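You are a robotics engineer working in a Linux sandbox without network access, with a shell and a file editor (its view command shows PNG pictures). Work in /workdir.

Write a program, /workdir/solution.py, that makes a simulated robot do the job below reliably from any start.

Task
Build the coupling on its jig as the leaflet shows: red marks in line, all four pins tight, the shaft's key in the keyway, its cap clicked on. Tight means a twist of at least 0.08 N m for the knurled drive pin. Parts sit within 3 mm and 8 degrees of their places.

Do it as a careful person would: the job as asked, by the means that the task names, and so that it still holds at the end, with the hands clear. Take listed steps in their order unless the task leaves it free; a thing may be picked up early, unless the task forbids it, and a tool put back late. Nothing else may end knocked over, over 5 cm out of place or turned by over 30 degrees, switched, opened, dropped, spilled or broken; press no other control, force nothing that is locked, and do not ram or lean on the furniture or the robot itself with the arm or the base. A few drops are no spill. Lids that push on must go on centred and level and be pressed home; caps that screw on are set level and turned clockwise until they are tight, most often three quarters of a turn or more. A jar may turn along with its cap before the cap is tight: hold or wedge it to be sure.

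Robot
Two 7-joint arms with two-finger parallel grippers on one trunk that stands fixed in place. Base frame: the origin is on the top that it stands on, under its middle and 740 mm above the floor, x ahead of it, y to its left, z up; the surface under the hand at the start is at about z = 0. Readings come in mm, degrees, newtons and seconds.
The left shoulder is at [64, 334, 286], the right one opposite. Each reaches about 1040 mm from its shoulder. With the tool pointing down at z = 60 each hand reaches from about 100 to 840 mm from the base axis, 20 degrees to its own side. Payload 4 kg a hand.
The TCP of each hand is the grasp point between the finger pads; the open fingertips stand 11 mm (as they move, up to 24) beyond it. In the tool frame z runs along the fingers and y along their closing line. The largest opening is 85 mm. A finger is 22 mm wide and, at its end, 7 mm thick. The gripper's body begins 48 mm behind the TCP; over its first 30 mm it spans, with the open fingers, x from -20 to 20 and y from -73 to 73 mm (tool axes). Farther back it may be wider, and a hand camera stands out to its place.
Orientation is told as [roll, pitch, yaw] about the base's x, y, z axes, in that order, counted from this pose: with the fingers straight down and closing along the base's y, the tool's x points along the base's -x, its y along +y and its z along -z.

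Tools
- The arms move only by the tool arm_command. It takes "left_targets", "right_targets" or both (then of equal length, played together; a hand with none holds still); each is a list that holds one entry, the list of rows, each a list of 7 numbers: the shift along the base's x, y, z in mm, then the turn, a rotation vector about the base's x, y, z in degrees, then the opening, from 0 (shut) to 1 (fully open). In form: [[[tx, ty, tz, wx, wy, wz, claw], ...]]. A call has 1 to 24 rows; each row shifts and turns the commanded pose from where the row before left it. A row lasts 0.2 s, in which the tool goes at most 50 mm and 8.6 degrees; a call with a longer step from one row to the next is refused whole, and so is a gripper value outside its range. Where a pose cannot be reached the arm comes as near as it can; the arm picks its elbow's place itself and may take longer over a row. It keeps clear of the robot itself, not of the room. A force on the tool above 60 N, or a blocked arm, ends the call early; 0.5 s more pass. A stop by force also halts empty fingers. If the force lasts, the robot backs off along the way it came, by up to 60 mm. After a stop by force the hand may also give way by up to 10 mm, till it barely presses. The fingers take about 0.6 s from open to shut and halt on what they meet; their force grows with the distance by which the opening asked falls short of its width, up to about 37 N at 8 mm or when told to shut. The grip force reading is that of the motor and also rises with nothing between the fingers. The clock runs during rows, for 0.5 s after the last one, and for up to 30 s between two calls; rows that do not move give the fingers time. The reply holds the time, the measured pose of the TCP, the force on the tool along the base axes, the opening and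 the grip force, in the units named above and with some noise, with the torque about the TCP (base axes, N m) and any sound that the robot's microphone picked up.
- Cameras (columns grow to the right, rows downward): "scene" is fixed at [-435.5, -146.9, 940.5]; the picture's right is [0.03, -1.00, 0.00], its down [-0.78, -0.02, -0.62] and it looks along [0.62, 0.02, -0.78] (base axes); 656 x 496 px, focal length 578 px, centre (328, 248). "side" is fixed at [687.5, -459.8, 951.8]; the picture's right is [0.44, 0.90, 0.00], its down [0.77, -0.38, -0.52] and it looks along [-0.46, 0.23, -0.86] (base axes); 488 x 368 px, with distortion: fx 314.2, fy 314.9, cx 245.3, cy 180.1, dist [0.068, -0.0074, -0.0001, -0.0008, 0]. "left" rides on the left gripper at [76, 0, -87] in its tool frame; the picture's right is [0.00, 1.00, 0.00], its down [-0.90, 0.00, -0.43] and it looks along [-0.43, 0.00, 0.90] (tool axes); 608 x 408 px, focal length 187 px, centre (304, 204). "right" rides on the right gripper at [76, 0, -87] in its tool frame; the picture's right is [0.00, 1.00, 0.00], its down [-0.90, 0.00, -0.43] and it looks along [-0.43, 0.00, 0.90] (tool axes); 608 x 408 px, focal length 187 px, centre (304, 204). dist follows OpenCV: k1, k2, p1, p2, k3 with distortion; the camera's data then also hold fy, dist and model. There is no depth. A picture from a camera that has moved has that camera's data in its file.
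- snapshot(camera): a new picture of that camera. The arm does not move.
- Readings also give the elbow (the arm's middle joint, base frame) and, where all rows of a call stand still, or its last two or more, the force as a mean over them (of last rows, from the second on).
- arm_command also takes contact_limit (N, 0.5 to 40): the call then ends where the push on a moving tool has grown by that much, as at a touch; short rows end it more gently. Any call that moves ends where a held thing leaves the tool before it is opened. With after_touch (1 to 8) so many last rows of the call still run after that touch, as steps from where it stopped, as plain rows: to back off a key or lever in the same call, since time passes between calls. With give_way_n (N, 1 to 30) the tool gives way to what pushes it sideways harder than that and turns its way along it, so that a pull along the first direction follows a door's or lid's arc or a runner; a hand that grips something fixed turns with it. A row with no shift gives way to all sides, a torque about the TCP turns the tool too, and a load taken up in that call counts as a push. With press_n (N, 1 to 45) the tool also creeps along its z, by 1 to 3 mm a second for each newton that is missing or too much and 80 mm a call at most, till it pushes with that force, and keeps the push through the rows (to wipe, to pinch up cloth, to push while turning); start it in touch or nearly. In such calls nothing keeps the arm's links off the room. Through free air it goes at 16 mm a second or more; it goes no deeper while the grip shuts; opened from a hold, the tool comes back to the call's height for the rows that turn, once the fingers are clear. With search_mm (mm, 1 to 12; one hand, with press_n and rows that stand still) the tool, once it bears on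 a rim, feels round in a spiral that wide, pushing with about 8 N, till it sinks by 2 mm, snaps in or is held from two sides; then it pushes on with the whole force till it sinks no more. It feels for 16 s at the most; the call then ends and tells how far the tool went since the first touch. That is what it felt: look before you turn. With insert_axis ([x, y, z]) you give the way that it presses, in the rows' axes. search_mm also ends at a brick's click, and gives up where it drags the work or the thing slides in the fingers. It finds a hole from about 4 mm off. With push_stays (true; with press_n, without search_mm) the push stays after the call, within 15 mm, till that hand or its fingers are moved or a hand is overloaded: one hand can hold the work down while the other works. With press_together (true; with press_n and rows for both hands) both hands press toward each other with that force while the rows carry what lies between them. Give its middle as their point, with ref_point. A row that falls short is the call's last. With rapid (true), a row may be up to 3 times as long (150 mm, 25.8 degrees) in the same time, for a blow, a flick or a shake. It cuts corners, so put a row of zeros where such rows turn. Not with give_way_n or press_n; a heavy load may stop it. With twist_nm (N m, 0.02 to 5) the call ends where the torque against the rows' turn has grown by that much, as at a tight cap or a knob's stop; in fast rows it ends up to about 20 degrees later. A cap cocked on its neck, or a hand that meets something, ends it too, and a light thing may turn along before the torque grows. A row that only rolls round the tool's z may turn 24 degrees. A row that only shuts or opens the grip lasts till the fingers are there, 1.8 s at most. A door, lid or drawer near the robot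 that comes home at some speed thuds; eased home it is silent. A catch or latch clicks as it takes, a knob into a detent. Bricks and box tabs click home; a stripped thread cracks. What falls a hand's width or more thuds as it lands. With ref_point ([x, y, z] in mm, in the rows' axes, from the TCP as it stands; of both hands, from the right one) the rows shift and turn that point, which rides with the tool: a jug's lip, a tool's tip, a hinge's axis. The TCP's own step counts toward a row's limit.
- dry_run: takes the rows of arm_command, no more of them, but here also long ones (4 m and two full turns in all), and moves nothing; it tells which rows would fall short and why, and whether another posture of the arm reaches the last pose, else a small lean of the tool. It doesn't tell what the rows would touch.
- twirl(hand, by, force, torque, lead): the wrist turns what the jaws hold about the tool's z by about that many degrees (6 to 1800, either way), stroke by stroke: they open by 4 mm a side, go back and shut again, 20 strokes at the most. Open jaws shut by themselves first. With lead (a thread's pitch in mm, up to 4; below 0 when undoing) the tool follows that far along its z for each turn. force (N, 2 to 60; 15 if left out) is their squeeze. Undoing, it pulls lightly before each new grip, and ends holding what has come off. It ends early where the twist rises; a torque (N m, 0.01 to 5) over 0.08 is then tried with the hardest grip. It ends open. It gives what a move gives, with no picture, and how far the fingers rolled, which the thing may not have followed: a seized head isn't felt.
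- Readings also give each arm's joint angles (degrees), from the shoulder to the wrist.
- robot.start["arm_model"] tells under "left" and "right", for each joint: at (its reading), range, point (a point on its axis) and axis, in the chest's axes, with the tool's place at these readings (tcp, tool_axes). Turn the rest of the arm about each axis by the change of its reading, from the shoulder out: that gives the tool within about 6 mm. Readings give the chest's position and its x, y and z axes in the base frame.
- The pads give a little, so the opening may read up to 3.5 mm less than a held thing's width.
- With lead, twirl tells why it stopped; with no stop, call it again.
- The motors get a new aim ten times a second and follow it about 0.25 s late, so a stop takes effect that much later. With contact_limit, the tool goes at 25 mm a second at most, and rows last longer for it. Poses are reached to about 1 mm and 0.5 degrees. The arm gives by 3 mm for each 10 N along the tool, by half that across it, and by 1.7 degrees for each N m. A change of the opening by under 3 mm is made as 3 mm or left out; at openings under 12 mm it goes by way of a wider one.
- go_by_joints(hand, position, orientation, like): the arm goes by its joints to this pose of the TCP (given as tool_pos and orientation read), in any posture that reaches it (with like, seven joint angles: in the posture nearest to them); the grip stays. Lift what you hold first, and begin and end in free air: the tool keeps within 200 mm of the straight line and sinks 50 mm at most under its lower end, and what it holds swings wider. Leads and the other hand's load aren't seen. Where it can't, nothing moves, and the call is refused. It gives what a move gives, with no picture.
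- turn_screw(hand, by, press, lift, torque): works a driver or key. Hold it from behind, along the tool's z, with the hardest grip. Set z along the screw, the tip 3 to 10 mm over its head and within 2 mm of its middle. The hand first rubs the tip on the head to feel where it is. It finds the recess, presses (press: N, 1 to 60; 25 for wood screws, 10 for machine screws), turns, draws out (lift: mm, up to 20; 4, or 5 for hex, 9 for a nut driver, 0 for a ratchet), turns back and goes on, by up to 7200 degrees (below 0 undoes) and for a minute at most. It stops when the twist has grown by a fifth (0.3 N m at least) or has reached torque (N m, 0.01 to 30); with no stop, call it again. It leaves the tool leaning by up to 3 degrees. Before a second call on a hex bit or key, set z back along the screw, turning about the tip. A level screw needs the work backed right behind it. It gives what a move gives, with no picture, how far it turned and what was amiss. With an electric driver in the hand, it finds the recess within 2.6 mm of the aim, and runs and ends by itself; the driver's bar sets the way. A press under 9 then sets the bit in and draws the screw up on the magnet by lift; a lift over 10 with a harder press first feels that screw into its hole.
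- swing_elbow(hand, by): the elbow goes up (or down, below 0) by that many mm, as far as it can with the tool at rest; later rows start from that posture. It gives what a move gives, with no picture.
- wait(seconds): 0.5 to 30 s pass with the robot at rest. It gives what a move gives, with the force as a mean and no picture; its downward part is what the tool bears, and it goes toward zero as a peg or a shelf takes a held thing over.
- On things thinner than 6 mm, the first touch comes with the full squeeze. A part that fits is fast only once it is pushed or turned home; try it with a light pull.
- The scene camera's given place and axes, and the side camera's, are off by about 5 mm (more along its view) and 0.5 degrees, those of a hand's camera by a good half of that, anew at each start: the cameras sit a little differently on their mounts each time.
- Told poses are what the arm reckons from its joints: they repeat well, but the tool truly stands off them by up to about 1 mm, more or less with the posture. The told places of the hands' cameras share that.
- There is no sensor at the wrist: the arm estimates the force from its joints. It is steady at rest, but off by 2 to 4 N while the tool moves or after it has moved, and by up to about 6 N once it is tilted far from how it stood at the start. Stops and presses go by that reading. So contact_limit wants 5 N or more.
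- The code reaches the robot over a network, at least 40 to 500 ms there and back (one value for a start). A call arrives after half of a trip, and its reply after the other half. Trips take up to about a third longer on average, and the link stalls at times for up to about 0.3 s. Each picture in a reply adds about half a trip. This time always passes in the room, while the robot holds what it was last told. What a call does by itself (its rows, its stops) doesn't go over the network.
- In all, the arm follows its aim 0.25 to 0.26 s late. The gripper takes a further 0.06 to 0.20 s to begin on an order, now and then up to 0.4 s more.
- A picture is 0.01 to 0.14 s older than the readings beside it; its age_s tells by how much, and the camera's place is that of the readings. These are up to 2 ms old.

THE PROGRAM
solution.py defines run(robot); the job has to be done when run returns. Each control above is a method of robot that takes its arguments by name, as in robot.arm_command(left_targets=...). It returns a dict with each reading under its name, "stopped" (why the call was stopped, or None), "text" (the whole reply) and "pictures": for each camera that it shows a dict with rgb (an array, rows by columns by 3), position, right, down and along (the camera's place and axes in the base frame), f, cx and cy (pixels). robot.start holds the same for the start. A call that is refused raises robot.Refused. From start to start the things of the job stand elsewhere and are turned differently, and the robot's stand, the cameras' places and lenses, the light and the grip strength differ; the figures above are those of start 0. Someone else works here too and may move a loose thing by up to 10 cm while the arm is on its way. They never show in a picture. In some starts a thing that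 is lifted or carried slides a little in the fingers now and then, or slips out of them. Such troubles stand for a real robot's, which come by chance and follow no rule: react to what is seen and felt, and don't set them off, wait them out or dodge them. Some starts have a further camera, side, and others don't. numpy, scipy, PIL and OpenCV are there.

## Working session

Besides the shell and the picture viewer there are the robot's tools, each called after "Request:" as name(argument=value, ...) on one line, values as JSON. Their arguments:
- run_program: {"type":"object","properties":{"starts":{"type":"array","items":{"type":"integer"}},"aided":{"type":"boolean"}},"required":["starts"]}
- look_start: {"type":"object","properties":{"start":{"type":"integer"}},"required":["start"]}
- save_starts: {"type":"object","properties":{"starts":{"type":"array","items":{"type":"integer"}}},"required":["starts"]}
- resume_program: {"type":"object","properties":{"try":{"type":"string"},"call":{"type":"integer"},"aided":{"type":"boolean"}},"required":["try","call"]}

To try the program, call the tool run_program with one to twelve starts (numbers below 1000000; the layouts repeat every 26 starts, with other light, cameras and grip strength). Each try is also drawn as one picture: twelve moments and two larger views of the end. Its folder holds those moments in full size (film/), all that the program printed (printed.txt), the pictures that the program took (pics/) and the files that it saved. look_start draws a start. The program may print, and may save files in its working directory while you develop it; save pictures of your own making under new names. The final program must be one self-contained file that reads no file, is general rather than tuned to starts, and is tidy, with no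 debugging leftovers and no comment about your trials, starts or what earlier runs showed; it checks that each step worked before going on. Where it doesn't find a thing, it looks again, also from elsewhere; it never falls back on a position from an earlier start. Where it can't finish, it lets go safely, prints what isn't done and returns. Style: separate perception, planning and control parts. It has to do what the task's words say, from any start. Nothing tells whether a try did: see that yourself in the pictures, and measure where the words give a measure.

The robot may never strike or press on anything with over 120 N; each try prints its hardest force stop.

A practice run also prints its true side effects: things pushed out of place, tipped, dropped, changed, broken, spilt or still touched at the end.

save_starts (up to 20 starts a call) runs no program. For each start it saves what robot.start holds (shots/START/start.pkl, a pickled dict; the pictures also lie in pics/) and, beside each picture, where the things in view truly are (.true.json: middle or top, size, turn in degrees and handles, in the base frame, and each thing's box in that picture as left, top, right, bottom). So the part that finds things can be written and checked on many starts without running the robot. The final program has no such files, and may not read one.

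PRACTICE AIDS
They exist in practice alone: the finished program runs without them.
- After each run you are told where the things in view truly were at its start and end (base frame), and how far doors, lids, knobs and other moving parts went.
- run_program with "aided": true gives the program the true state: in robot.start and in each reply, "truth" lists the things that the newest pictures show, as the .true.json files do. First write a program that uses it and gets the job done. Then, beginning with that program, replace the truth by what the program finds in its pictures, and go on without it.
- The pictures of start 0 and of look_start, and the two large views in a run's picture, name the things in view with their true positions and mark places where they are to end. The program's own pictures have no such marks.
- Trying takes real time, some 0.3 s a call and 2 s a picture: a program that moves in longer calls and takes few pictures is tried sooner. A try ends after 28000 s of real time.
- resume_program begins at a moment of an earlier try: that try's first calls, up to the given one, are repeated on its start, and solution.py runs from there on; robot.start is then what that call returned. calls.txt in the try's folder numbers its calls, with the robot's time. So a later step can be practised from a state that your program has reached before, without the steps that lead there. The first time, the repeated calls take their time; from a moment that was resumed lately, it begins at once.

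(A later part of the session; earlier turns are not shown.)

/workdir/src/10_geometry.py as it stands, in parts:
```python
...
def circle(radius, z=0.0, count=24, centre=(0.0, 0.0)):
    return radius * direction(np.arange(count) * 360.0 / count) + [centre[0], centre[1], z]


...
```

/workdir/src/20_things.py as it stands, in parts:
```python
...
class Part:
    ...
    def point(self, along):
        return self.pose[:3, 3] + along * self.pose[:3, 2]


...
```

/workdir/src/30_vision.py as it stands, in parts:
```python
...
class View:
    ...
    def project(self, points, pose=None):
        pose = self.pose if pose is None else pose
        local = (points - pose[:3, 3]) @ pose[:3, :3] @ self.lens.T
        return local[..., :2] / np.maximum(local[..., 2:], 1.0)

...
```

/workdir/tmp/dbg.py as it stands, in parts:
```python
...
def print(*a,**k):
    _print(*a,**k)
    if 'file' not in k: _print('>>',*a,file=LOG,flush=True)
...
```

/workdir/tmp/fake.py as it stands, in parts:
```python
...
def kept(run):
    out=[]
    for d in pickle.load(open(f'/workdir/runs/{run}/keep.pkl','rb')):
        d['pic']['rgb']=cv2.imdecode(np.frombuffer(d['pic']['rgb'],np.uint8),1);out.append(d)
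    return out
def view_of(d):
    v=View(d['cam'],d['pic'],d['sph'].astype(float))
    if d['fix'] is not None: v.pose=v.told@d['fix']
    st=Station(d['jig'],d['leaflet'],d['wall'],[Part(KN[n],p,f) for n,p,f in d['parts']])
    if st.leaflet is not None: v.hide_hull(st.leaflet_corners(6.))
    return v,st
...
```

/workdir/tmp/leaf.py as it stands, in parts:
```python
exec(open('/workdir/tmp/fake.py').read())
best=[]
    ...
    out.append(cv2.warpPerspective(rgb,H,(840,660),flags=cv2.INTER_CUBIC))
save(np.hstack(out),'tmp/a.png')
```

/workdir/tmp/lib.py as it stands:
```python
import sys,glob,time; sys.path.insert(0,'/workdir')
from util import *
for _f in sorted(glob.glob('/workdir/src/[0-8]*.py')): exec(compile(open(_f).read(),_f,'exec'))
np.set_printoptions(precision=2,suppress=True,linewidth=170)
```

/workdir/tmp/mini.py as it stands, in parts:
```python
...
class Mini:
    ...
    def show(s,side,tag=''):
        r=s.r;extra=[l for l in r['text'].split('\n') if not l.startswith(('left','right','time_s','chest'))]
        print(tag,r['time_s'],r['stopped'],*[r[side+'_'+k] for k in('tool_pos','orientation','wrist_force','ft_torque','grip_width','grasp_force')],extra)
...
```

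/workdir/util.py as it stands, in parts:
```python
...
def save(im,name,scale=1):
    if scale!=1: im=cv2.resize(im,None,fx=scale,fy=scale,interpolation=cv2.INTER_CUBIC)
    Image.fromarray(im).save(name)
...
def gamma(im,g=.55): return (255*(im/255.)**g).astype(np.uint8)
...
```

```bash
cd /workdir && for s in 4 8 10; do echo "=== $s"; grep -n -B7 -A1 "left the tool" runs/018_start$s/log.txt | cut -c1-230; done
```

```text
=== 4
271-   232 573.1 move arm_c r  [438.6, -378.2, 56.6] [0.1, -1.0, -1.2] 37.4 
272-   233 574.7 move arm_c r  [439.9, -379.2, 57.7] [1.0, -0.8, -2.3] 37.4 
273-   234 577.3 move arm_c r {'contact_limit': 7.0} [447.2, -383.5, 28.7] [0.3, -1.1, -1.3] 37.4 
274-   235 578.9 set_opening arm_c r  [447.2, -383.4, 28.9] [0.9, -0.8, -1.0] 17.0 
275-   236 look right _probe
276-     in hand shut true-believed [-0.1  0.5 -0.5] tilt 90 90 yaw 
277-   237 581.4 move arm_c r  [446.7, -382.8, 98.9] [2.4, -0.7, -3.0] 17.0 
278:   238 586.4 <genexpr> go_by r  [406.5, -424.0, 84.8] [1.9, -1.0, -1.1] 0.0 ['stopped (right hand): the held thing left the tool; the commanded pose is now the measured']
279->> put in pin 2: the pin slipped out of the hand
--
388-   333 830.5 move arm_c l {'contact_limit': 7.0} [357.9, -271.8, 29.9] [-2.0, 0.0, 0.8] 32.6 
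389-   334 831.9 move arm_c l  [357.1, -272.6, 30.4] [-2.1, -1.3, -0.8] 32.6 
390-   335 833.5 set_opening arm_c l  [357.2, -272.6, 30.3] [-1.9, -1.4, -0.8] 11.5 
391-   336 look left _probe
392-     in hand shut true-believed [ 1.2  0.1 -0.5] tilt 90 90 yaw 
393-   337 836.0 move arm_c l  [356.8, -272.1, 100.4] [-1.0, -0.6, -1.9] 11.5 
394-   338 841.1 <genexpr> go_by l  [358.9, -110.4, 93.5] [-1.9, -1.1, -2.5] 11.5 
395:   339 843.2 <genexpr> go_by l  [341.7, 49.3, 99.5] [-1.6, -1.1, -1.3] 0.0 ['stopped (left hand): the held thing left the tool; the commanded pose is now the measured ']
396->> put in pin 4: the pin slipped out of the hand
--
551-   478 1570.2 move arm_c l  [127.7, -213.2, 104.7] [0.1, -0.8, 0.6] 40.0 
552-   479 1571.6 move arm_c l  [128.7, -212.9, 104.1] [0.0, 0.1, -1.1] 40.0 
553-   480 1574.1 move arm_c l {'contact_limit': 7.0} [129.1, -214.1, 74.4] [0.3, -0.6, -1.4] 40.0 
554-   481 1575.5 move arm_c l  [128.9, -212.9, 74.5] [0.0, 0.4, -0.6] 40.0 
555-   482 1577.1 set_opening arm_c l  [128.8, -213.0, 74.5] [-1.9, -0.2, 0.7] 20.0 
556-   483 look left _probe
557-     in hand shut true-believed [ 1.5  0.2 -0.1] tilt 0 0 yaw -3
558:   484 1579.4 move arm_c l  [128.1, -213.6, 144.7] [0.1, -1.1, -1.8] 0.0 ['stopped in row 6 (left hand): the held thing left the tool; the commanded pose is now the ']
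559->> put in the shaft: the shaft slipped out of the hand
=== 8
217-   186 424.3 move arm_c r  [338.4, -484.0, 57.6] [-0.7, 0.3, 0.1] 37.6 
218-   187 425.4 move arm_c r  [339.4, -483.4, 56.6] [0.1, 0.6, 1.0] 37.6 
219-   188 427.7 move arm_c r {'contact_limit': 7.0} [335.3, -475.5, 29.1] [0.0, 0.5, 1.4] 37.6 
220-   189 428.9 set_opening arm_c r  [335.3, -475.6, 29.1] [-0.1, 0.3, 1.6] 17.3 
221-   190 look right _probe
222-     in hand shut true-believed [ 2.   0.1 -1.2] tilt 89 90 yaw 
223-   191 430.8 move arm_c r  [335.1, -475.9, 98.7] [-1.2, 0.0, -1.2] 17.3 
224:   192 435.1 <genexpr> go_by r  [357.9, -672.4, 81.3] [-0.4, 1.7, -0.2] 0.0 ['stopped (right hand): the held thing left the tool; the commanded pose is now the measured']
225->> put in pin 1: the pin slipped out of the hand
--
275-   237 look right confirm
276-   238 547.8 move arm_c r  [357.6, -677.9, 53.0] [0.2, 0.2, 0.5] 37.1 
277-   239 550.2 move arm_c r {'contact_limit': 7.0} [344.1, -667.2, 28.4] [-0.9, 1.2, 1.0] 37.1 
278-   240 551.6 set_opening arm_c r  [344.1, -667.3, 28.5] [-1.0, 0.9, 1.3] 17.3 
279-   241 look right _probe
280-     in hand shut true-believed [-0.1 -1.1 -0.7] tilt 90 90 yaw 
281-   242 553.6 move arm_c r  [343.8, -666.9, 97.8] [0.5, 0.7, -1.8] 17.3 
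282:   243 555.2 <genexpr> go_by r  [346.6, -657.0, 98.1] [-0.4, 0.2, 0.3] 0.0 ['stopped (right hand): the held thing left the tool; the commanded pose is now the measured']
283->> put in pin 2: the pin slipped out of the hand
--
551-   480 1529.0 move arm_c l  [107.4, -173.9, 57.8] [0.5, 0.2, 0.4] 45.1 
552-   481 1531.3 move arm_c l {'contact_limit': 7.0} [107.8, -174.2, 28.3] [-0.9, 0.6, 0.4] 45.1 
553-   482 1532.7 set_opening arm_c l  [107.7, -174.1, 28.2] [0.3, 0.6, 0.0] 25.3 
554-   483 look left _probe
555-     in hand shut true-believed [-1.3  0.1  0. ] tilt 1 0 yaw 
556-   484 1534.6 move arm_c l  [107.6, -173.7, 98.6] [0.0, 0.6, 1.0] 25.3 
557-   485 1538.5 <genexpr> go_by l  [144.0, -160.7, 136.5] [0.2, 0.6, -0.6] 25.3 
558:   486 1539.9 <genexpr> go_by l  [201.7, -199.7, 186.0] [-0.6, 0.1, 0.2] 0.0 ['stopped (left hand): the held thing left the tool; the commanded pose is now the measured ']
559->> click on the cap: the cap slipped out of the hand
=== 10
84-   77 208.8 move arm_c l  [377.9, -126.8, 68.6] [-0.7, 0.7, 1.2] 41.7 
85-   78 211.4 move arm_c l {'contact_limit': 7.0} [378.3, -126.9, 37.9] [-2.5, 1.2, 1.0] 41.7 
86-   79 212.7 move arm_c l  [378.2, -126.8, 37.9] [-2.5, 1.2, 1.0] 41.7 
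87-   80 214.3 set_opening arm_c l  [378.4, -126.3, 39.1] [-1.6, 1.7, 3.3] 21.3 
88-   81 look left _probe
89-     in hand shut true-believed [-0.4  0.2  0. ] tilt 0 0 yaw 
90-   82 216.7 move arm_c l  [378.0, -126.3, 107.5] [-1.0, 0.6, 0.5] 21.3 
91:   83 218.6 <genexpr> go_by l  [305.8, -191.7, 142.9] [-0.3, 0.6, -0.2] 0.0 ['stopped (left hand): the held thing left the tool; the commanded pose is now the measured ']
92->> put in bush 2: the bush slipped out of the hand
```

```bash
cd /workdir && for s in 2 4 5 6 7 8 9 10; do echo "=== $s"; grep -E "in hand hover|^TRANSFER|>>" runs/018_start$s/log.txt | awk '/^TRANSFER/{k=$2; next} {print k, $0}' | sed 's/     in hand hover true-believed//' | cut -c1-100 | paste -sd'|' ; done
```

```text
=== 2
bush >> put in bush 1: the hand did not get hold of the bush|bush  [ 0.7 -0.3 -0.1] tilt 0 0 yaw |bush  [0.9 0.1 0.1] tilt 0 0 yaw |bush  [-0.8  0.  -0.1] tilt 0 0 yaw |bush  [-0.1 -0.4  0.1] tilt 1 1 yaw |spigot  [-1.9  0.2  1.5] tilt 1 0 yaw |spigot  [ 0.4 -0.2  1.2] tilt 0 0 yaw |spacer  [-0.4 -0.4 -0.5] tilt 1 0 yaw |flange  [ 0.2  0.4 -0.2] tilt 1 0 yaw 0|pin  [-0.5 -0.8 -1. ] tilt 1 0 yaw |pin  [-1.2  0.2 -1.5] tilt 1 0 yaw |pin  [ 1.4 -0.3 -0.1] tilt 0 1 yaw |pin  [-0.2 -1.   0.1] tilt 90 90 yaw |pin  [-0.4  0.2 -0.6] tilt 1 0 yaw |shaft  [ 1.7 -0.2  0.2] tilt 0 0 yaw -2|cap  [-1.  -0.   0.3] tilt 0 0 yaw |cap >> The coupling is built.
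=== 4
bush  [-0.1  0.2  4.9] tilt 1 0 yaw |bush  [ 0.3 -0.2 -0.8] tilt 0 0 yaw |bush  [-1.   0.8 -0.2] tilt 0 0 yaw |bush  [ 0.5  0.1 -0.6] tilt 0 0 yaw |bush  [ 0.2 -0.4 -0.2] tilt 1 0 yaw |spigot  [0.2 0.8 0.1] tilt 1 1 yaw |spacer  [ 0.6 -0.6 -0.2] tilt 0 0 yaw |flange  [ 0.3  0.1 -0.8] tilt 0 0 yaw 0|pin  [-0.6  0.6 -0.8] tilt 1 0 yaw |pin >> put in pin 2: the pin slipped out of the hand|pin  [-0.5  0.3 -1.4] tilt 1 0 yaw |pin  [0.1 0.2 0.1] tilt 89 90 yaw |pin  [1.3 1.2 0.5] tilt 0 0 yaw |pin >> put in pin 4: the pin slipped out of the hand|pin  [-0.7 -0.3 -0.6] tilt 0 0 yaw |shaft  [12.   0.2  0.2] tilt 0 0 yaw -2|shaft >> put in the shaft: the shaft did not go in|shaft >> put in the shaft: the shaft slipped out of the hand|shaft >> put in the shaft: no shaft was found|shaft >> put in the shaft: no shaft was found|shaft >> Not done: put in the shaft, click on the cap
=== 5
bush  [-0.5  0.7 -0.2] tilt 0 0 yaw |bush  [-0.3 -0.   0.1] tilt 1 0 yaw |bush  [-0.9 -0.2 -0.4] tilt 1 0 yaw |bush  [-0.3 -0.9 -0.1] tilt 0 0 yaw |spigot  [-0.6 -0.4  0.6] tilt 0 0 yaw |spacer  [-0.5 -0.3  0.6] tilt 0 0 yaw |flange  [-0.1 -0.2 -0.2] tilt 0 0 yaw 0|pin  [1.4 0.2 0.8] tilt 1 1 yaw |pin  [ 0.3  0.5 -1.1] tilt 0 1 yaw |pin  [ 0.  -0.1 -0.4] tilt 1 0 yaw |pin  [-0.2 -0.6 -0.7] tilt 2 0 yaw |shaft  [1.6 0.1 0.1] tilt 0 0 yaw -4|cap  [ 0.9 -0.1 -0.2] tilt 0 0 yaw |cap >> The coupling is built.
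=== 6
bush >> put in bush 1: the hand did not get hold of the bush|bush  [ 0.7  0.3 -0.4] tilt 1 0 yaw |bush  [ 1.2  1.1 -0.9] tilt 0 1 yaw |bush  [ 0.5  0.9 -0.6] tilt 0 0 yaw |bush  [ 1.5  1.2 -0.7] tilt 0 0 yaw |spigot  [0.3 0.  0.6] tilt 0 0 yaw |spigot  [ 0.9 -0.7  0.4] tilt 0 0 yaw |spacer  [ 0.7 -0.1  0.2] tilt 0 0 yaw |flange  [ 0.4 -0.5 -0.4] tilt 0 0 yaw 0|pin  [-1.7 -0.  -0.1] tilt 0 1 yaw |pin  [-0.7  0.9  0.2] tilt 1 0 yaw |pin  [-2.7 -0.1 -0.1] tilt 90 90 yaw |pin  [-1.5 -0.1 -0.5] tilt 1 0 yaw |pin  [ 0.7 -1.3  0.5] tilt 89 90 yaw |pin  [0.2 0.3 0.1] tilt 1 0 yaw |pin >> tighten pin 1: a pin did not come tight|pin >> tighten pin 1: a pin did not come tight|pin >> tighten pin 1: a pin did not come tight|pin >> tighten pin 2: a pin did not come tight|pin >> tighten pin 2: a pin did not come tight|pin >> tighten pin 2: a pin did not come tight|pin >> tighten pin 2: a pin did not come tight|pin >> Not done: tighten pin 2, tighten pin 3, tighten pin 4, put in the shaft, click on the cap
=== 7
bush  [ 0.5 -0.4  0.2] tilt 0 0 yaw |bush  [ 0.9 -0.3  0.2] tilt 1 0 yaw |bush  [ 0.5 -1.2 -0.1] tilt 0 0 yaw |bush  [ 0.2 -0.3  0.5] tilt 1 0 yaw |spigot  [ 0.4 -0.3 -1.1] tilt 0 0 yaw |spigot  [-0.2  0.2 -1.2] tilt 0 0 yaw |spacer  [ 0.1  0.  -1.1] tilt 0 0 yaw |flange  [ 0.3  0.4 -0.4] tilt 0 0 yaw 0|pin  [-2.   0.2  0.2] tilt 1 0 yaw |pin  [ 0.1 -0.5  0.1] tilt 90 90 yaw |pin  [ 1.8  0.3 -0.3] tilt 1 0 yaw |pin  [-1.8  0.1  0. ] tilt 93 90 yaw |pin  [ 0.1 -0.  -0.6] tilt 1 0 yaw |pin >> put in pin 4: no way to bring a pin to its place|pin >> put in pin 4: no way to bring a pin to its place|pin >> put in pin 4: no way to bring a pin to its place|pin >> put in pin 4: no way to bring a pin to its place|pin >> Not done: put in pin 4, tighten pin 1, tighten pin 2, tighten pin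 3, tighten pin 4, put in th
=== 8
bush  [-0.6  0.2  0. ] tilt 0 0 yaw |bush  [1.3 0.  0.4] tilt 0 0 yaw |bush  [0.1 0.3 0.1] tilt 1 0 yaw |bush  [-0.4  0.7  0.3] tilt 0 0 yaw |spigot  [-0.1 -0.2  0.5] tilt 0 0 yaw |spacer  [ 0.4 -0.  -0. ] tilt 0 0 yaw |flange  [-0.8  0.8 -0. ] tilt 0 0 yaw 0|pin >> put in pin 1: the pin slipped out of the hand|pin  [-0.3  0.  -0.6] tilt 0 0 yaw |pin >> put in pin 2: the pin slipped out of the hand|pin  [ 0.5 -0.4  0. ] tilt 1 0 yaw |pin  [-0.1 -0.6 -0.1] tilt 0 0 yaw |pin  [ 1.3 -0.6 -0.2] tilt 90 90 yaw |pin  [0.6 0.1 1.9] tilt 1 1 yaw |shaft  [ 0.9  1.4 -0.2] tilt 0 0 yaw -88|shaft >> put in the shaft: the shaft did not go in|shaft >> put in the shaft: the shaft's key was not seen|shaft  [ 0.4  0.4 -0.4] tilt 1 0 yaw -5|cap >> click on the cap: the cap slipped out of the hand|cap >> click on the cap: no cap was found|cap >> click on the cap: no cap was found|cap >> click on the cap: no cap was found|cap >> Not done: click on the cap
=== 9
bush  [ 0.  -0.2 -0.4] tilt 0 0 yaw |bush  [ 0.2 -0.1  0.2] tilt 0 0 yaw |bush  [-0.3 -0.1 -0. ] tilt 0 0 yaw |bush  [-0.6  0.7 -0.5] tilt 0 0 yaw |spigot  [ 0.3 -0.1 -0. ] tilt 1 0 yaw |spacer  [-0.4  0.2  0.4] tilt 0 0 yaw |spacer  [0.3 1.  0.2] tilt 0 0 yaw |flange  [ 0.2  1.1 -0.8] tilt 0 0 yaw 0|pin  [ 0.3 -0.3  0.6] tilt 1 0 yaw |pin  [ 0.8 -0.6 -0.6] tilt 4 0 yaw |pin >> put in pin 2: the pin did not go in|pin  [ 0.7  0.  -0.3] tilt 0 0 yaw |pin  [ 0.3 -0.1 -2.4] tilt 4 0 yaw |pin  [-1.3  0.7 -0.4] tilt 90 90 yaw |pin  [-0.   0.2  0. ] tilt 1 0 yaw |shaft >> put in the shaft: the shaft is not where it was|shaft >> put in the shaft: no way to bring a shaft to its place|shaft >> put in the shaft: the shaft is not where it was|shaft >> put in the shaft: no clear way for the left arm|shaft >> Not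 done: put in the shaft, click on the cap
=== 10
bush  [0.1 0.3 0. ] tilt 1 0 yaw |bush >> put in bush 2: the bush slipped out of the hand|bush  [-0.6  0.  -0.9] tilt 0 0 yaw |bush  [ 0.7 -0.2  0. ] tilt 0 0 yaw |bush >> put in bush 4: no bush was found|bush >> put in bush 4: the bush is not where it was|bush >> put in bush 4: no bush was found|bush >> put in bush 4: no bush was found|bush >> Not done: put in bush 4, put in the spigot, put on the spacer, put on the flange, put in pin
```

```bash
cd /workdir; for s in 2 6; do echo "=== $s"; grep -n -B12 "did not get hold" runs/018_start$s/log.txt | cut -c1-260; done; echo; grep -n -A32 "STEP tighten pin 1" runs/018_start6/log.txt | cut -c1-260
```

```text
=== 2
67-   65 177.0 <genexpr> go_by r  [154.4, 220.8, 213.7] [0.4, -0.9, -1.6] 85.2 
68-   66 look right look_from
69-TRANSFER bush [303.7  46.7  12. ] right  0 0 22.0 42.0 1.4 [ 56.9  33.6   0.  103.    0.   43.4 100.6] [ 75.5  28.7   0.  101.4   0.   49.9  67.2]
70-   67 194.4 set_opening arm_c r  [154.8, 220.9, 213.4] [0.4, -0.9, -1.6] 42.5 
71-   68 196.6 <genexpr> go_by r  [304.0, 46.2, 98.9] [0.1, -4.0, -0.7] 42.5 
72-   69 look right confirm
73-   70 198.7 move arm_c r  [304.0, 46.6, 67.4] [0.8, -2.8, 0.7] 42.5 
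74-   71 200.1 move arm_c r  [303.9, 46.7, 68.5] [-0.9, -2.2, -0.5] 42.5 
75-   72 202.7 move arm_c r {'contact_limit': 7.0} [303.8, 46.3, 38.2] [-1.7, -2.1, 0.5] 42.5 
76-   73 204.3 set_opening arm_c r  [303.8, 46.3, 38.3] [-1.7, -2.3, 0.5] 0.0 
77-   74 205.8 set_opening arm_c r  [303.8, 46.3, 38.3] [-1.7, -2.3, 0.5] 42.0 
78-   75 207.8 move arm_c r  [304.0, 46.7, 98.4] [2.1, -1.5, -2.3] 42.0 
79:>> put in bush 1: the hand did not get hold of the bush
=== 6
57-   55 look right look_from
58-   56 155.4 <genexpr> go_by r  [189.9, 352.7, 213.3] [0.2, 2.3, 0.5] 85.2 
59-   57 look right look_from
60-TRANSFER bush [313.8  84.7  12. ] right  0 0 22.0 42.0 1.5 [ 58.4  37.3   0.   95.4   0.   47.4 114.1] [74.5 47.2  0.  65.2  0.  67.6 37.9]
61-   58 172.8 set_opening arm_c r  [190.5, 352.5, 212.7] [-1.2, 0.4, -0.4] 42.5 
62-   59 176.1 <genexpr> go_by r  [313.9, 84.5, 98.2] [0.0, 0.7, 0.8] 42.5 
63-   60 look right confirm
64-   61 177.8 move arm_c r  [313.9, 84.6, 68.8] [-1.2, 0.8, 1.5] 42.5 
65-   62 180.3 move arm_c r {'contact_limit': 7.0} [313.1, 84.4, 38.2] [-1.7, -0.1, 1.1] 42.5 
66-   63 181.8 set_opening arm_c r  [313.1, 84.3, 38.1] [-1.5, -0.1, 1.2] 0.0 
67-   64 183.2 set_opening arm_c r  [313.1, 84.3, 38.1] [-1.6, 0.0, 1.1] 41.5 
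68-   65 185.0 move arm_c r  [313.9, 85.3, 98.9] [-0.7, -0.9, 1.4] 41.5 
69:>> put in bush 1: the hand did not get hold of the bush

385:STEP tighten pin 1 after call 326
386-   327 778.5 set_opening arm_c r  [297.7, -610.9, 447.6] [-1.1, -0.6, 0.8] 25.9 
387-   328 781.3 <genexpr> go_by l  [44.1, 627.1, 235.5] [2.1, -1.3, -0.4] 26.4 
388-   329 784.3 <genexpr> go_by l  [-258.1, 515.2, 447.6] [0.0, 0.7, -0.3] 26.4 
389-   330 787.9 <genexpr> go_by r  [550.3, -221.4, 332.1] [-1.1, 0.3, 0.3] 25.9 
390-   331 791.5 <genexpr> go_by r  [219.9, 245.9, 178.7] [-0.6, -1.3, 2.3] 25.9 
391-   332 look right tighten
392-   333 795.1 move arm_c r {'contact_limit': 7.0} [219.3, 247.9, 128.9] [-2.5, -1.2, 2.6] 25.9 
393-   334 816.9 tighten twirl r {'by': 360, 'force': 15, 'torque': 0.15} [219.3, 248.1, 128.7] [-1.5, -0.1, 0.2] 26.4 ['fingers rolled: 360.0', 'strokes: 3']
394-   335 818.1 move arm_c r {'contact_limit': 7.0} [219.3, 248.2, 128.8] [-1.5, -0.1, 0.2] 26.4 
395-   336 849.3 tighten twirl r {'by': 360, 'force': 15, 'torque': 0.15} [219.2, 247.0, 128.3] [-0.9, -0.3, 1.1] 26.4 ['fingers rolled: 360.0', 'strokes: 3']
396-   337 850.5 move arm_c r {'contact_limit': 7.0} [220.1, 247.8, 128.3] [-1.2, 0.2, 0.2] 26.4 
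397-   338 890.5 tighten twirl r {'by': 360, 'force': 15, 'torque': 0.15} [219.5, 248.6, 127.2] [-1.0, 1.6, 1.4] 26.4 ['fingers rolled: 320.0', 'strokes: 4', 'stopped: the twist at the wrist rose to the torque asked for']
398-   339 891.8 move arm_c r {'contact_limit': 7.0} [219.2, 248.5, 129.5] [-0.6, 1.7, 0.7] 26.4 
399-   340 912.7 tighten twirl r {'by': 360, 'force': 15, 'torque': 0.15} [219.1, 248.5, 129.1] [0.4, 0.2, 1.8] 27.1 ['fingers rolled: 22.0', 'strokes: 2', 'stopped: the twist at the wrist rose to the torque asked for']
400-   341 913.9 move arm_c r {'contact_limit': 7.0} [219.9, 247.6, 129.0] [0.8, 3.1, -0.8] 27.1 
401-   342 930.1 tighten twirl r {'by': 360, 'force': 15, 'torque': 0.15} [219.7, 248.4, 129.6] [-0.4, 0.2, 0.4] 25.9 ['fingers rolled: 53.0', 'strokes: 2', 'stopped: the twist at the wrist rose to the torque asked for']
402-   343 931.3 move arm_c r {'contact_limit': 7.0} [219.4, 248.5, 128.4] [-0.6, -0.2, 1.1] 25.9 
403-   344 945.0 tighten twirl r {'by': 360, 'force': 15, 'torque': 0.15} [218.6, 248.7, 128.4] [-0.5, -0.2, -0.3] 25.9 ['fingers rolled: 43.0', 'strokes: 2', 'stopped: the twist at the wrist rose to the torque asked for']
404-   345 946.2 move arm_c r {'contact_limit': 7.0} [219.3, 247.6, 129.6] [-1.7, 0.4, -0.3] 25.9 
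405-   346 961.2 tighten twirl r {'by': 360, 'force': 15, 'torque': 0.15} [219.2, 248.5, 129.4] [-1.5, 0.1, 0.6] 26.4 ['fingers rolled: 35.0', 'strokes: 2', 'stopped: the twist at the wrist rose to the torque asked for']
406-   347 962.4 move arm_c r {'contact_limit': 7.0} [219.2, 248.5, 129.4] [-1.4, 0.1, 0.8] 26.4 
407-   348 976.7 tighten twirl r {'by': 360, 'force': 15, 'torque': 0.15} [219.3, 248.2, 129.5] [0.1, 0.4, 1.0] 27.1 ['fingers rolled: 43.0', 'strokes: 2', 'stopped: the twist at the wrist rose to the torque asked for']
408-   349 978.3 move arm_c r  [220.3, 247.6, 180.1] [0.5, -0.5, 0.6] 27.1 
409->> tighten pin 1: a pin did not come tight
410-   350 979.7 set_opening arm_c r  [220.0, 247.6, 179.7] [0.4, -0.5, 0.6] 27.1 
411-   351 986.8 <genexpr> go_by r  [219.7, 248.4, 178.7] [-1.3, 0.4, 1.3] 27.1 
412-   352 look right tighten
413-   353 990.3 move arm_c r {'contact_limit': 7.0} [221.0, 249.6, 128.6] [-0.5, 0.3, 1.7] 27.1 
414-   354 1029.5 tighten twirl r {'by': 360, 'force': 15, 'torque': 0.15} [219.5, 249.1, 130.1] [-1.3, 0.0, 1.1] 26.4 ['fingers rolled: 194.0', 'strokes: 5', 'stopped: the twist at the wrist rose to the torque asked for']
415-   355 1030.8 move arm_c r {'contact_limit': 7.0} [221.1, 250.3, 128.8] [0.7, 1.1, 0.6] 26.4 
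416-   356 1045.7 tighten twirl r {'by': 360, 'force': 15, 'torque': 0.15} [221.1, 248.9, 128.6] [1.5, 0.5, -1.5] 26.4 ['fingers rolled: 39.0', 'strokes: 2', 'stopped: the twist at the wrist rose to the torque asked for']
417-   357 1046.9 move arm_c r {'contact_limit': 7.0} [221.0, 250.1, 128.5] [0.2, -0.9, 1.8] 26.4 
```

```bash
cd /workdir && grep -A120 "STEP put in the shaft" runs/018_start9/log.txt | cut -c1-200 | grep -v "go_by\|look .* look_from" | head -50; grep -A28 "STEP put in pin 2" runs/018_start9/log.txt | cut -c1-260
```

```text
STEP put in the shaft after call 358
   360 look left confirm
   362 look left confirm
TRANSFER shaft [  82.8 -254.7   38. ] left stage 50 50 20.0 40.0 11.1 [ 68.6  37.9   0.  128.7  50.3 -40.6 -13.5] [  90.5   53.1   25.2   80.     3.5   94.8 -150. ]
   363 1371.8 set_opening arm_c l  [92.0, -223.8, 134.9] [2.5, -0.3, -1.2] 40.0 
   365 look left confirm
   369 look left confirm
   371 look left confirm
   373 look left confirm
   377 look left confirm
>> put in the shaft: the shaft is not where it was
   401 look left confirm
   403 look left confirm
TRANSFER shaft [  82.6 -254.6   38. ] left stage 50 50 20.0 40.0 11.3 [ 67.8  38.1   0.  127.9  53.1 -40.6 -14.6] [  90.5   53.1   25.2   80.     3.5   94.8 -150. ]
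   404 1497.0 set_opening arm_c l  [91.6, -224.5, 134.4] [2.9, 1.2, -1.1] 40.0 
   406 look left confirm
   410 look left confirm
   412 look left confirm
   414 look left confirm
   418 look left confirm
   423 look left confirm
>> put in the shaft: no way to bring a shaft to its place
   446 look left confirm
   448 look left confirm
TRANSFER shaft [  82.7 -254.6   38. ] left stage 50 50 20.0 40.0 11.2 [ 68.1  38.    0.  128.3  51.8 -40.6 -14.1] [  90.5   53.1   25.2   80.     3.5   94.8 -150. ]
   449 1666.8 set_opening arm_c l  [91.2, -223.5, 135.0] [2.1, 0.0, -0.6] 40.0 
   451 look left confirm
   455 look left confirm
   457 look left confirm
   459 look left confirm
   464 look left confirm
>> put in the shaft: the shaft is not where it was
STEP put in pin 2 after call 206
TRANSFER pin [ 422.7 -293.4   13.1] right  54 -45 17.0 37.0 2.4 [-14.9  75.2 -20.7  47.    1.3 110.6 156.4] [  0.6  43.9   0.   82.3 -11.1  97.6 -12.7]
   207 552.1 set_opening arm_c r  [347.4, -361.9, 147.1] [1.1, -0.7, -0.7] 36.8 
   208 562.1 <genexpr> go_by r  [495.9, -324.8, 62.3] [0.2, -0.9, -2.5] 36.8 
   209 look right confirm
   210 565.0 move arm_c r  [475.1, -316.1, 44.6] [0.6, 0.1, 0.6] 36.8 
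   211 567.6 move arm_c r {'contact_limit': 7.0} [452.8, -306.7, 27.2] [0.2, 0.3, -1.2] 36.8 
   212 569.4 set_opening arm_c r  [452.9, -306.8, 27.0] [-0.2, -0.2, -0.8] 17.3 
   213 look right _probe
     in hand shut true-believed [ 1.7 -0.2 -0.9] tilt 103 99 yaw 
   214 572.2 move arm_c r  [452.8, -306.4, 97.0] [1.0, -1.3, -3.0] 17.3 
   215 582.9 <genexpr> go_by r  [393.8, -266.2, 184.9] [1.3, -0.4, -2.4] 17.3 
   216 look right _probe
     in hand hover true-believed [ 0.8 -0.6 -0.6] tilt 4 0 yaw 
   217 586.8 move arm_c r {'contact_limit': 7.0} [395.8, -266.2, 146.7] [2.0, -0.9, -1.7] 17.3 
   218 589.2 move arm_c r {'contact_limit': 6.0} [396.4, -266.3, 141.5] [3.3, -0.1, -2.0] 17.3 ['stopped in row 7 (right hand): the force on the tool changed by as much as was asked; the ']
   219 596.3 insert arm_c r {'press_n': 9.0, 'insert_axis': [0, 0, -1], 'search_mm': 4.0} [391.8, -265.6, 119.2] [1.5, -0.5, 0.6] 17.3 ['the right tool went since the first touch: [-4.4, 0.8, -22.0]', 'stopped in row 8 (right hand): it sank and bears again, or
   220 599.4 move arm_c r  [392.1, -265.8, 189.9] [0.9, 0.3, -4.0] 17.3 
   221 610.1 <genexpr> go_by r  [452.8, -305.7, 97.3] [0.6, -0.3, -2.0] 17.3 
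   222 612.0 move arm_c r  [452.6, -307.1, 46.2] [3.7, -0.9, -2.0] 17.3 
   223 615.3 move arm_c r {'contact_limit': 6.0} [452.9, -306.9, 27.5] [1.6, 1.4, -0.2] 17.3 
   224 617.1 set_opening arm_c r  [452.9, -306.9, 27.4] [2.0, 1.4, -1.3] 25.9 
   225 619.0 move arm_c r  [489.1, -323.5, 56.3] [2.7, 2.3, -2.3] 25.9 
>> put in pin 2: the pin did not go in
TRANSFER pin [ 473.7 -346.7    8.5] right  -18 72 17.0 37.0 2.5 [-3.9 46.6  0.  81.6 -1.4 69.7 -3.5] [-28.6  60.1 -23.2  81.2 -19.2 102.2 146.5]
   226 622.5 set_opening arm_c r  [489.1, -323.5, 56.3] [2.7, 2.3, -2.2] 37.1 
   227 631.6 <genexpr> go_by r  [517.0, -353.2, 85.8] [2.6, 0.9, -2.0] 37.1 
   228 look right confirm
   229 634.2 move arm_c r  [507.3, -351.8, 57.2] [2.2, 0.5, 0.8] 37.1 
```

```bash
cd /workdir && cat > tmp/show.py <<'E'
# show.py RUN n1 n2 ... : contact sheet of kept looks (gamma), with believed parts drawn as small circles
exec(open('/workdir/tmp/fake.py').read())
K={d['n']:d for d in kept(sys.argv[1])};ims=[]
for n in sys.argv[2:]:
    d=K[int(n)];v,st=view_of(d);im=gamma(d['pic']['rgb'],.75).copy()
    for p in st.parts: 
        u=v.project(p.point(p.kind.length)[None])[0]
        if np.abs(u).max()<2000: cv2.circle(im,tuple(int(x) for x in u),1,(0,255,0),-1)
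    cv2.putText(im,n+' '+d['by'],(5,15),0,.5,(255,255,0),1);ims.append(im)
while len(ims)%2: ims.append(ims[0]*0)
save(np.vstack([np.hstack(ims[i:i+2]) for i in range(0,len(ims),2)]),'tmp/a.png',1.3)
E
python3 tmp/show.py 018_start2 69 && cp tmp/a.png tmp/b.png; python3 tmp/show.py 018_start6 57 60; sed -n 70,90p runs/018_start6/log.txt | cut -c1-150; python3 - <<'E'
exec(open('/workdir/tmp/fake.py').read())
for run,ns in (('018_start2',(66,69,77,78,79,80,81,82,83)),('018_start6',(57,60,66,67,68,69,70))):
  for d in kept(run):
    if d['n'] in ns: print(run,d['n'],[t['centre'] for t in d['truth'] if 'bush' in t['name']])
E
```

```text
TRANSFER bush [313.6  84.4  12. ] right  0 0 22.0 42.0 1.4 [ 58.4  37.2   0.   95.4   0.   47.3 144.1] [ 74.5  47.2   0.   65.2   0.   67.6 112.9]
   66 191.0 set_opening arm_c r  [313.9, 85.2, 98.7] [-0.6, -0.8, 1.4] 41.5 
   67 193.4 <genexpr> go_by r  [313.4, 84.5, 98.7] [-0.7, 0.1, -0.8] 41.5 
   68 look right confirm
TRANSFER bush [335.6  -8.6  12. ] right  0 0 22.0 42.0 1.3 [ 49.2  31.2   0.  108.    0.   40.8 145.8] [ 74.5  47.2   0.   65.2   0.   67.6 120.4]
   69 199.3 set_opening arm_c r  [313.5, 84.5, 98.7] [-0.6, 0.0, -0.7] 41.5 
   70 200.7 <genexpr> go_by r  [335.3, -8.9, 98.3] [-0.6, -1.3, -0.6] 41.5 
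   71 look right confirm
   72 202.5 move arm_c r  [336.2, -7.8, 68.2] [-3.0, -0.8, 0.3] 41.5 
   73 203.8 move arm_c r  [335.4, -8.7, 68.3] [-1.7, 0.8, -0.8] 41.5 
   74 206.1 move arm_c r {'contact_limit': 7.0} [336.4, -8.5, 38.4] [-2.0, 0.8, 1.6] 41.5 
   75 207.5 set_opening arm_c r  [336.4, -8.5, 38.5] [-1.9, 1.2, 2.8] 21.1 
   76 look right _probe
     in hand shut true-believed [-0.2  0.6  0. ] tilt 1 0 yaw 
   77 209.6 move arm_c r  [335.7, -8.5, 108.8] [-1.4, -0.2, -0.6] 21.1 
   78 212.3 <genexpr> go_by r  [219.0, 248.0, 142.1] [-0.1, -1.6, 0.4] 21.1 
   79 look right _probe
     in hand hover true-believed [ 0.7  0.3 -0.4] tilt 1 0 yaw 
   80 215.3 move arm_c r {'contact_limit': 7.0} [221.1, 247.9, 105.0] [-1.0, -1.3, 1.2] 21.1 
   81 218.1 move arm_c r {'contact_limit': 6.0} [220.5, 248.7, 89.2] [-4.9, 2.0, 3.2] 21.1 
   82 219.4 set_opening arm_c r  [221.3, 248.0, 88.1] [-0.8, 0.1, 1.4] 30.7 
018_start2 66 [[41.0, 84.0, 12.0], [304.0, 47.0, 12.0], [284.0, -147.0, 12.0], [182.0, -194.0, 12.0]]
018_start2 69 [[41.0, 84.0, 12.0], [304.0, 47.0, 12.0], [284.0, -147.0, 12.0], [182.0, -194.0, 12.0]]
018_start2 78 [[41.0, 84.0, 12.0], [310.0, 135.0, 12.0], [284.0, -147.0, 12.0], [182.0, -194.0, 12.0]]
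018_start2 81 [[41.0, 84.0, 12.0], [310.0, 135.0, 12.0], [284.0, -147.0, 12.0], [182.0, -194.0, 12.0]]
018_start6 57 [[264.0, -84.0, 12.0], [154.0, -100.0, 12.0], [130.0, -49.0, 12.0], [313.0, 85.0, 12.0]]
018_start6 60 [[264.0, -84.0, 12.0], [154.0, -100.0, 12.0], [130.0, -49.0, 12.0], [313.0, 85.0, 12.0]]
018_start6 68 [[264.0, -84.0, 12.0], [154.0, -100.0, 12.0], [130.0, -49.0, 12.0], [335.0, -7.0, 12.0]]
```

View /workdir/tmp/a.png

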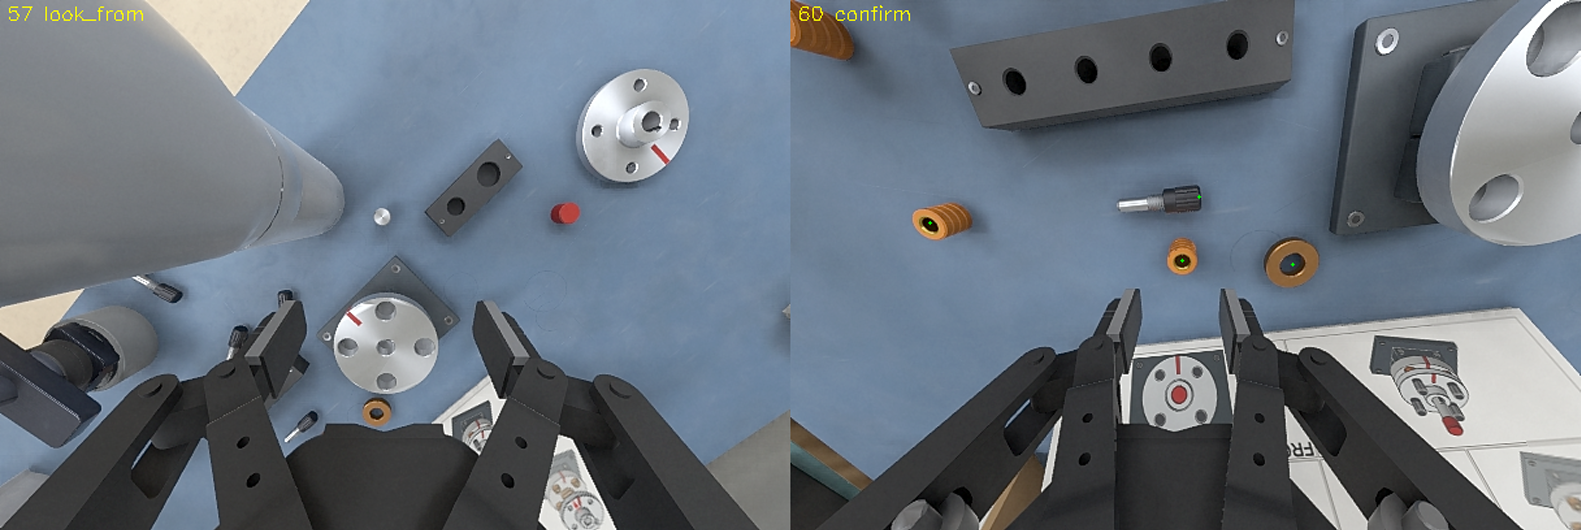

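```bash
cd /workdir && for r in runs/017_start[013] runs/018_*; do echo -n "$r: "; grep -E "STEP tighten|twirl" $r/log.txt | sed -E "s/STEP.*/|/; s/.*rolled: ([0-9.]+)', 'strokes: ([0-9]+)'(, 'stopped: ([^']*)')?.*/\1(\2)\4/; s/the twist at the wrist rose to the torque asked for/T/; s/\.0//" | paste -sd' ' | cut -c1-420; done; grep -A34 "STEP put in the shaft" runs/018_start8/log.txt | cut -c1-220
```

```text
runs/017_start0: | 360(3) 360(3) 322(4)T 2(2)T | 360(4) 360(4) 341(5)T 2(2)T | 360(3) 360(3) 323(4)T 2(2)T | 360(3) 360(3) 322(4)T 2(2)T
runs/017_start1: | 360(3) 360(3) 360(3) 3(2)T | 360(3) 360(3) 360(3) 2(2)T | 360(3) 360(3) 360(3) 2(2)T | 360(3) 360(3) 360(3) 2(2)T
runs/017_start3: | 360(4) 360(4) 350(5)T 2(2)T | 360(4) 360(4) 350(5)T 2(2)T | 360(3) 360(3) 323(4)T 2(2)T | 360(4) 360(4) 341(5)T 3(2)T
runs/018_start10: 
runs/018_start2: | 360(3) 360(3) 324(4)T 12(2)T | 360(4) 360(4) 360(5) 2(2)T | 360(3) 360(3) 360(3) 2(2)T | 360(4) 360(4) 351(5)T 9(2)T
runs/018_start4: | 360(3) 360(3) 360(3) 2(2)the grip shut on nothing | 360(4) 360(4) 360(5) 2(2)T | 360(3) 360(3) 360(3) 2(2)T | 360(3) 360(3) 329(4)T 2(2)T
runs/018_start5: | 360(3) 360(3) 325(4)T 2(2)T | 360(4) 360(4) 311(4)T 2(2)T | 360(3) 360(3) 360(3) 2(2)T | 360(3) 360(3) 331(4)T 2(2)T
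runs/018_start6: | 360(3) 360(3) 320(4)T 22(2)T 53(2)T 43(2)T 35(2)T 43(2)T 194(5)T 39(2)T 36(2)T 29(2)T 32(2)T 189(4)T 42(2)T 42(2)T 38(2)T 16(2)T 44(2)T 84(3)T 22(2)T 154(4)T 22(2)T 22(2)T 11(2)T | 360(4) 360(4) 336(5)T 20(2)T 42(2)T 125(5)T 52(2)T 22(2)T 22(2)T 22(2)T 103(4)T 38(2)T 332(8)T 38(2)T 63(2)T 59(2)T 22(2)T 22(2)T 117(4)T 31(2)T 38(2)T 38(2)T 38(2)T 21(2)T 23(2)T 35(2)T 78(3)T 22(2)T 38(2)T 38(2)T 43(2)T 42(2)T
runs/018_start7: 
runs/018_start8: | 360(3) 360(3) 322(4)T 3(2)T | 360(4) 360(4) 341(5)T 2(2)T | 360(3) 360(3) 322(4)T 2(2)T | 360(3) 360(3) 322(4)T 2(2)T
runs/018_start9: | 360(3) 360(3) 325(4)T 2(2)T | 360(4) 360(4) 351(5)T 2(2)T | 360(3) 360(3) 320(4)T 2(2)T | 360(4) 360(4) 360(4) 2(2)T
STEP put in the shaft after call 403
   404 1289.3 <genexpr> go_by l  [158.5, -214.7, 134.8] [1.2, 0.8, 1.1] 25.9 
   405 look left confirm
   406 1294.4 <genexpr> go_by l  [197.7, -219.1, 135.2] [-0.7, 0.9, 0.8] 25.9 
   407 look left confirm
   408 1305.3 <genexpr> go_by l  [190.6, -215.8, 134.5] [0.5, 0.4, -0.7] 25.9 
   409 look left confirm
TRANSFER shaft [ 174.8 -244.1   38. ] left  0 0 20.0 40.0 2.3 [ 78.5  45.8   0.   69.7   0.   64.5 -99.4] [ 70.8  41.1   0.   62.6   0.   76.2 139.3]
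   410 1307.2 set_opening arm_c l  [190.6, -215.8, 134.4] [0.4, 0.3, -0.7] 40.0 
   411 1309.0 <genexpr> go_by l  [174.9, -243.8, 134.1] [0.1, 0.6, 0.1] 40.0 
   412 look left confirm
   413 1310.6 move arm_c l  [174.9, -244.1, 104.8] [0.4, -0.1, -0.6] 40.0 
   414 1313.0 move arm_c l {'contact_limit': 7.0} [174.6, -243.7, 74.4] [1.4, 0.8, -0.5] 40.0 
   415 1314.4 set_opening arm_c l  [174.6, -243.8, 74.5] [1.4, 0.5, 0.2] 19.5 
   416 look left _probe
     in hand shut true-believed [ 0.7  1.6 -0. ] tilt 0 0 yaw -88
   417 1316.3 move arm_c l  [174.8, -244.0, 144.3] [-1.2, -0.7, -1.2] 19.5 
   418 1319.7 <genexpr> go_by l  [174.3, -244.4, 194.6] [-0.3, 2.2, -2.6] 19.5 
   419 1332.3 <genexpr> go_by l  [249.3, -219.9, 218.3] [-0.4, 0.5, -1.9] 19.5 
   420 look left _probe
     in hand hover true-believed [ 0.9  1.4 -0.2] tilt 0 0 yaw -88
   421 1335.3 move arm_c l {'contact_limit': 7.0} [249.5, -220.7, 180.9] [0.0, 1.1, -2.1] 19.5 
   422 1336.5 move arm_c l  [249.6, -220.7, 181.2] [0.0, 0.6, -1.8] 19.5 
   423 1338.8 move arm_c l {'contact_limit': 6.0} [250.0, -220.8, 172.4] [0.0, 0.9, -1.9] 19.5 ['stopped in row 9 (left hand): the force on the tool changed by as much as was asked; the c']
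   424 1356.0 insert arm_c l {'press_n': 9.0, 'insert_axis': [0, 0, -1], 'search_mm': 4.0} [246.7, -220.8, 171.5] [3.2, 1.2, 5.4] 19.5 ['the left tool went since the first touch: [-3.2, 0.2, -0.9]']
   425 1358.2 move arm_c l  [244.3, -220.1, 213.5] [0.1, 0.5, -2.4] 19.5 
   426 1372.7 <genexpr> go_by l  [174.6, -244.1, 194.5] [0.1, -0.5, -1.2] 19.5 
   427 1373.8 <genexpr> go_by l  [174.1, -244.5, 144.3] [0.4, -0.1, -1.5] 19.5 
   428 1375.4 move arm_c l  [175.0, -243.5, 94.8] [-0.8, 0.2, -1.9] 19.5 
   429 1378.6 move arm_c l {'contact_limit': 6.0} [174.6, -243.6, 73.9] [0.8, 0.5, -1.3] 19.5 
   430 1379.7 set_opening arm_c l  [174.3, -243.7, 74.1] [0.2, 0.7, 0.4] 28.8 
   431 1381.3 move arm_c l  [174.3, -243.9, 124.1] [1.1, 1.1, 0.5] 28.8 
>> put in the shaft: the shaft did not go in
   432 1384.2 <genexpr> go_by l  [183.6, -212.6, 134.2] [0.2, 0.8, -0.4] 28.8 
   433 look left confirm
```

```bash
cd /workdir && python3 tmp/show.py 018_start9 360 362 365 369 371 373
```

```text
(no output)
```

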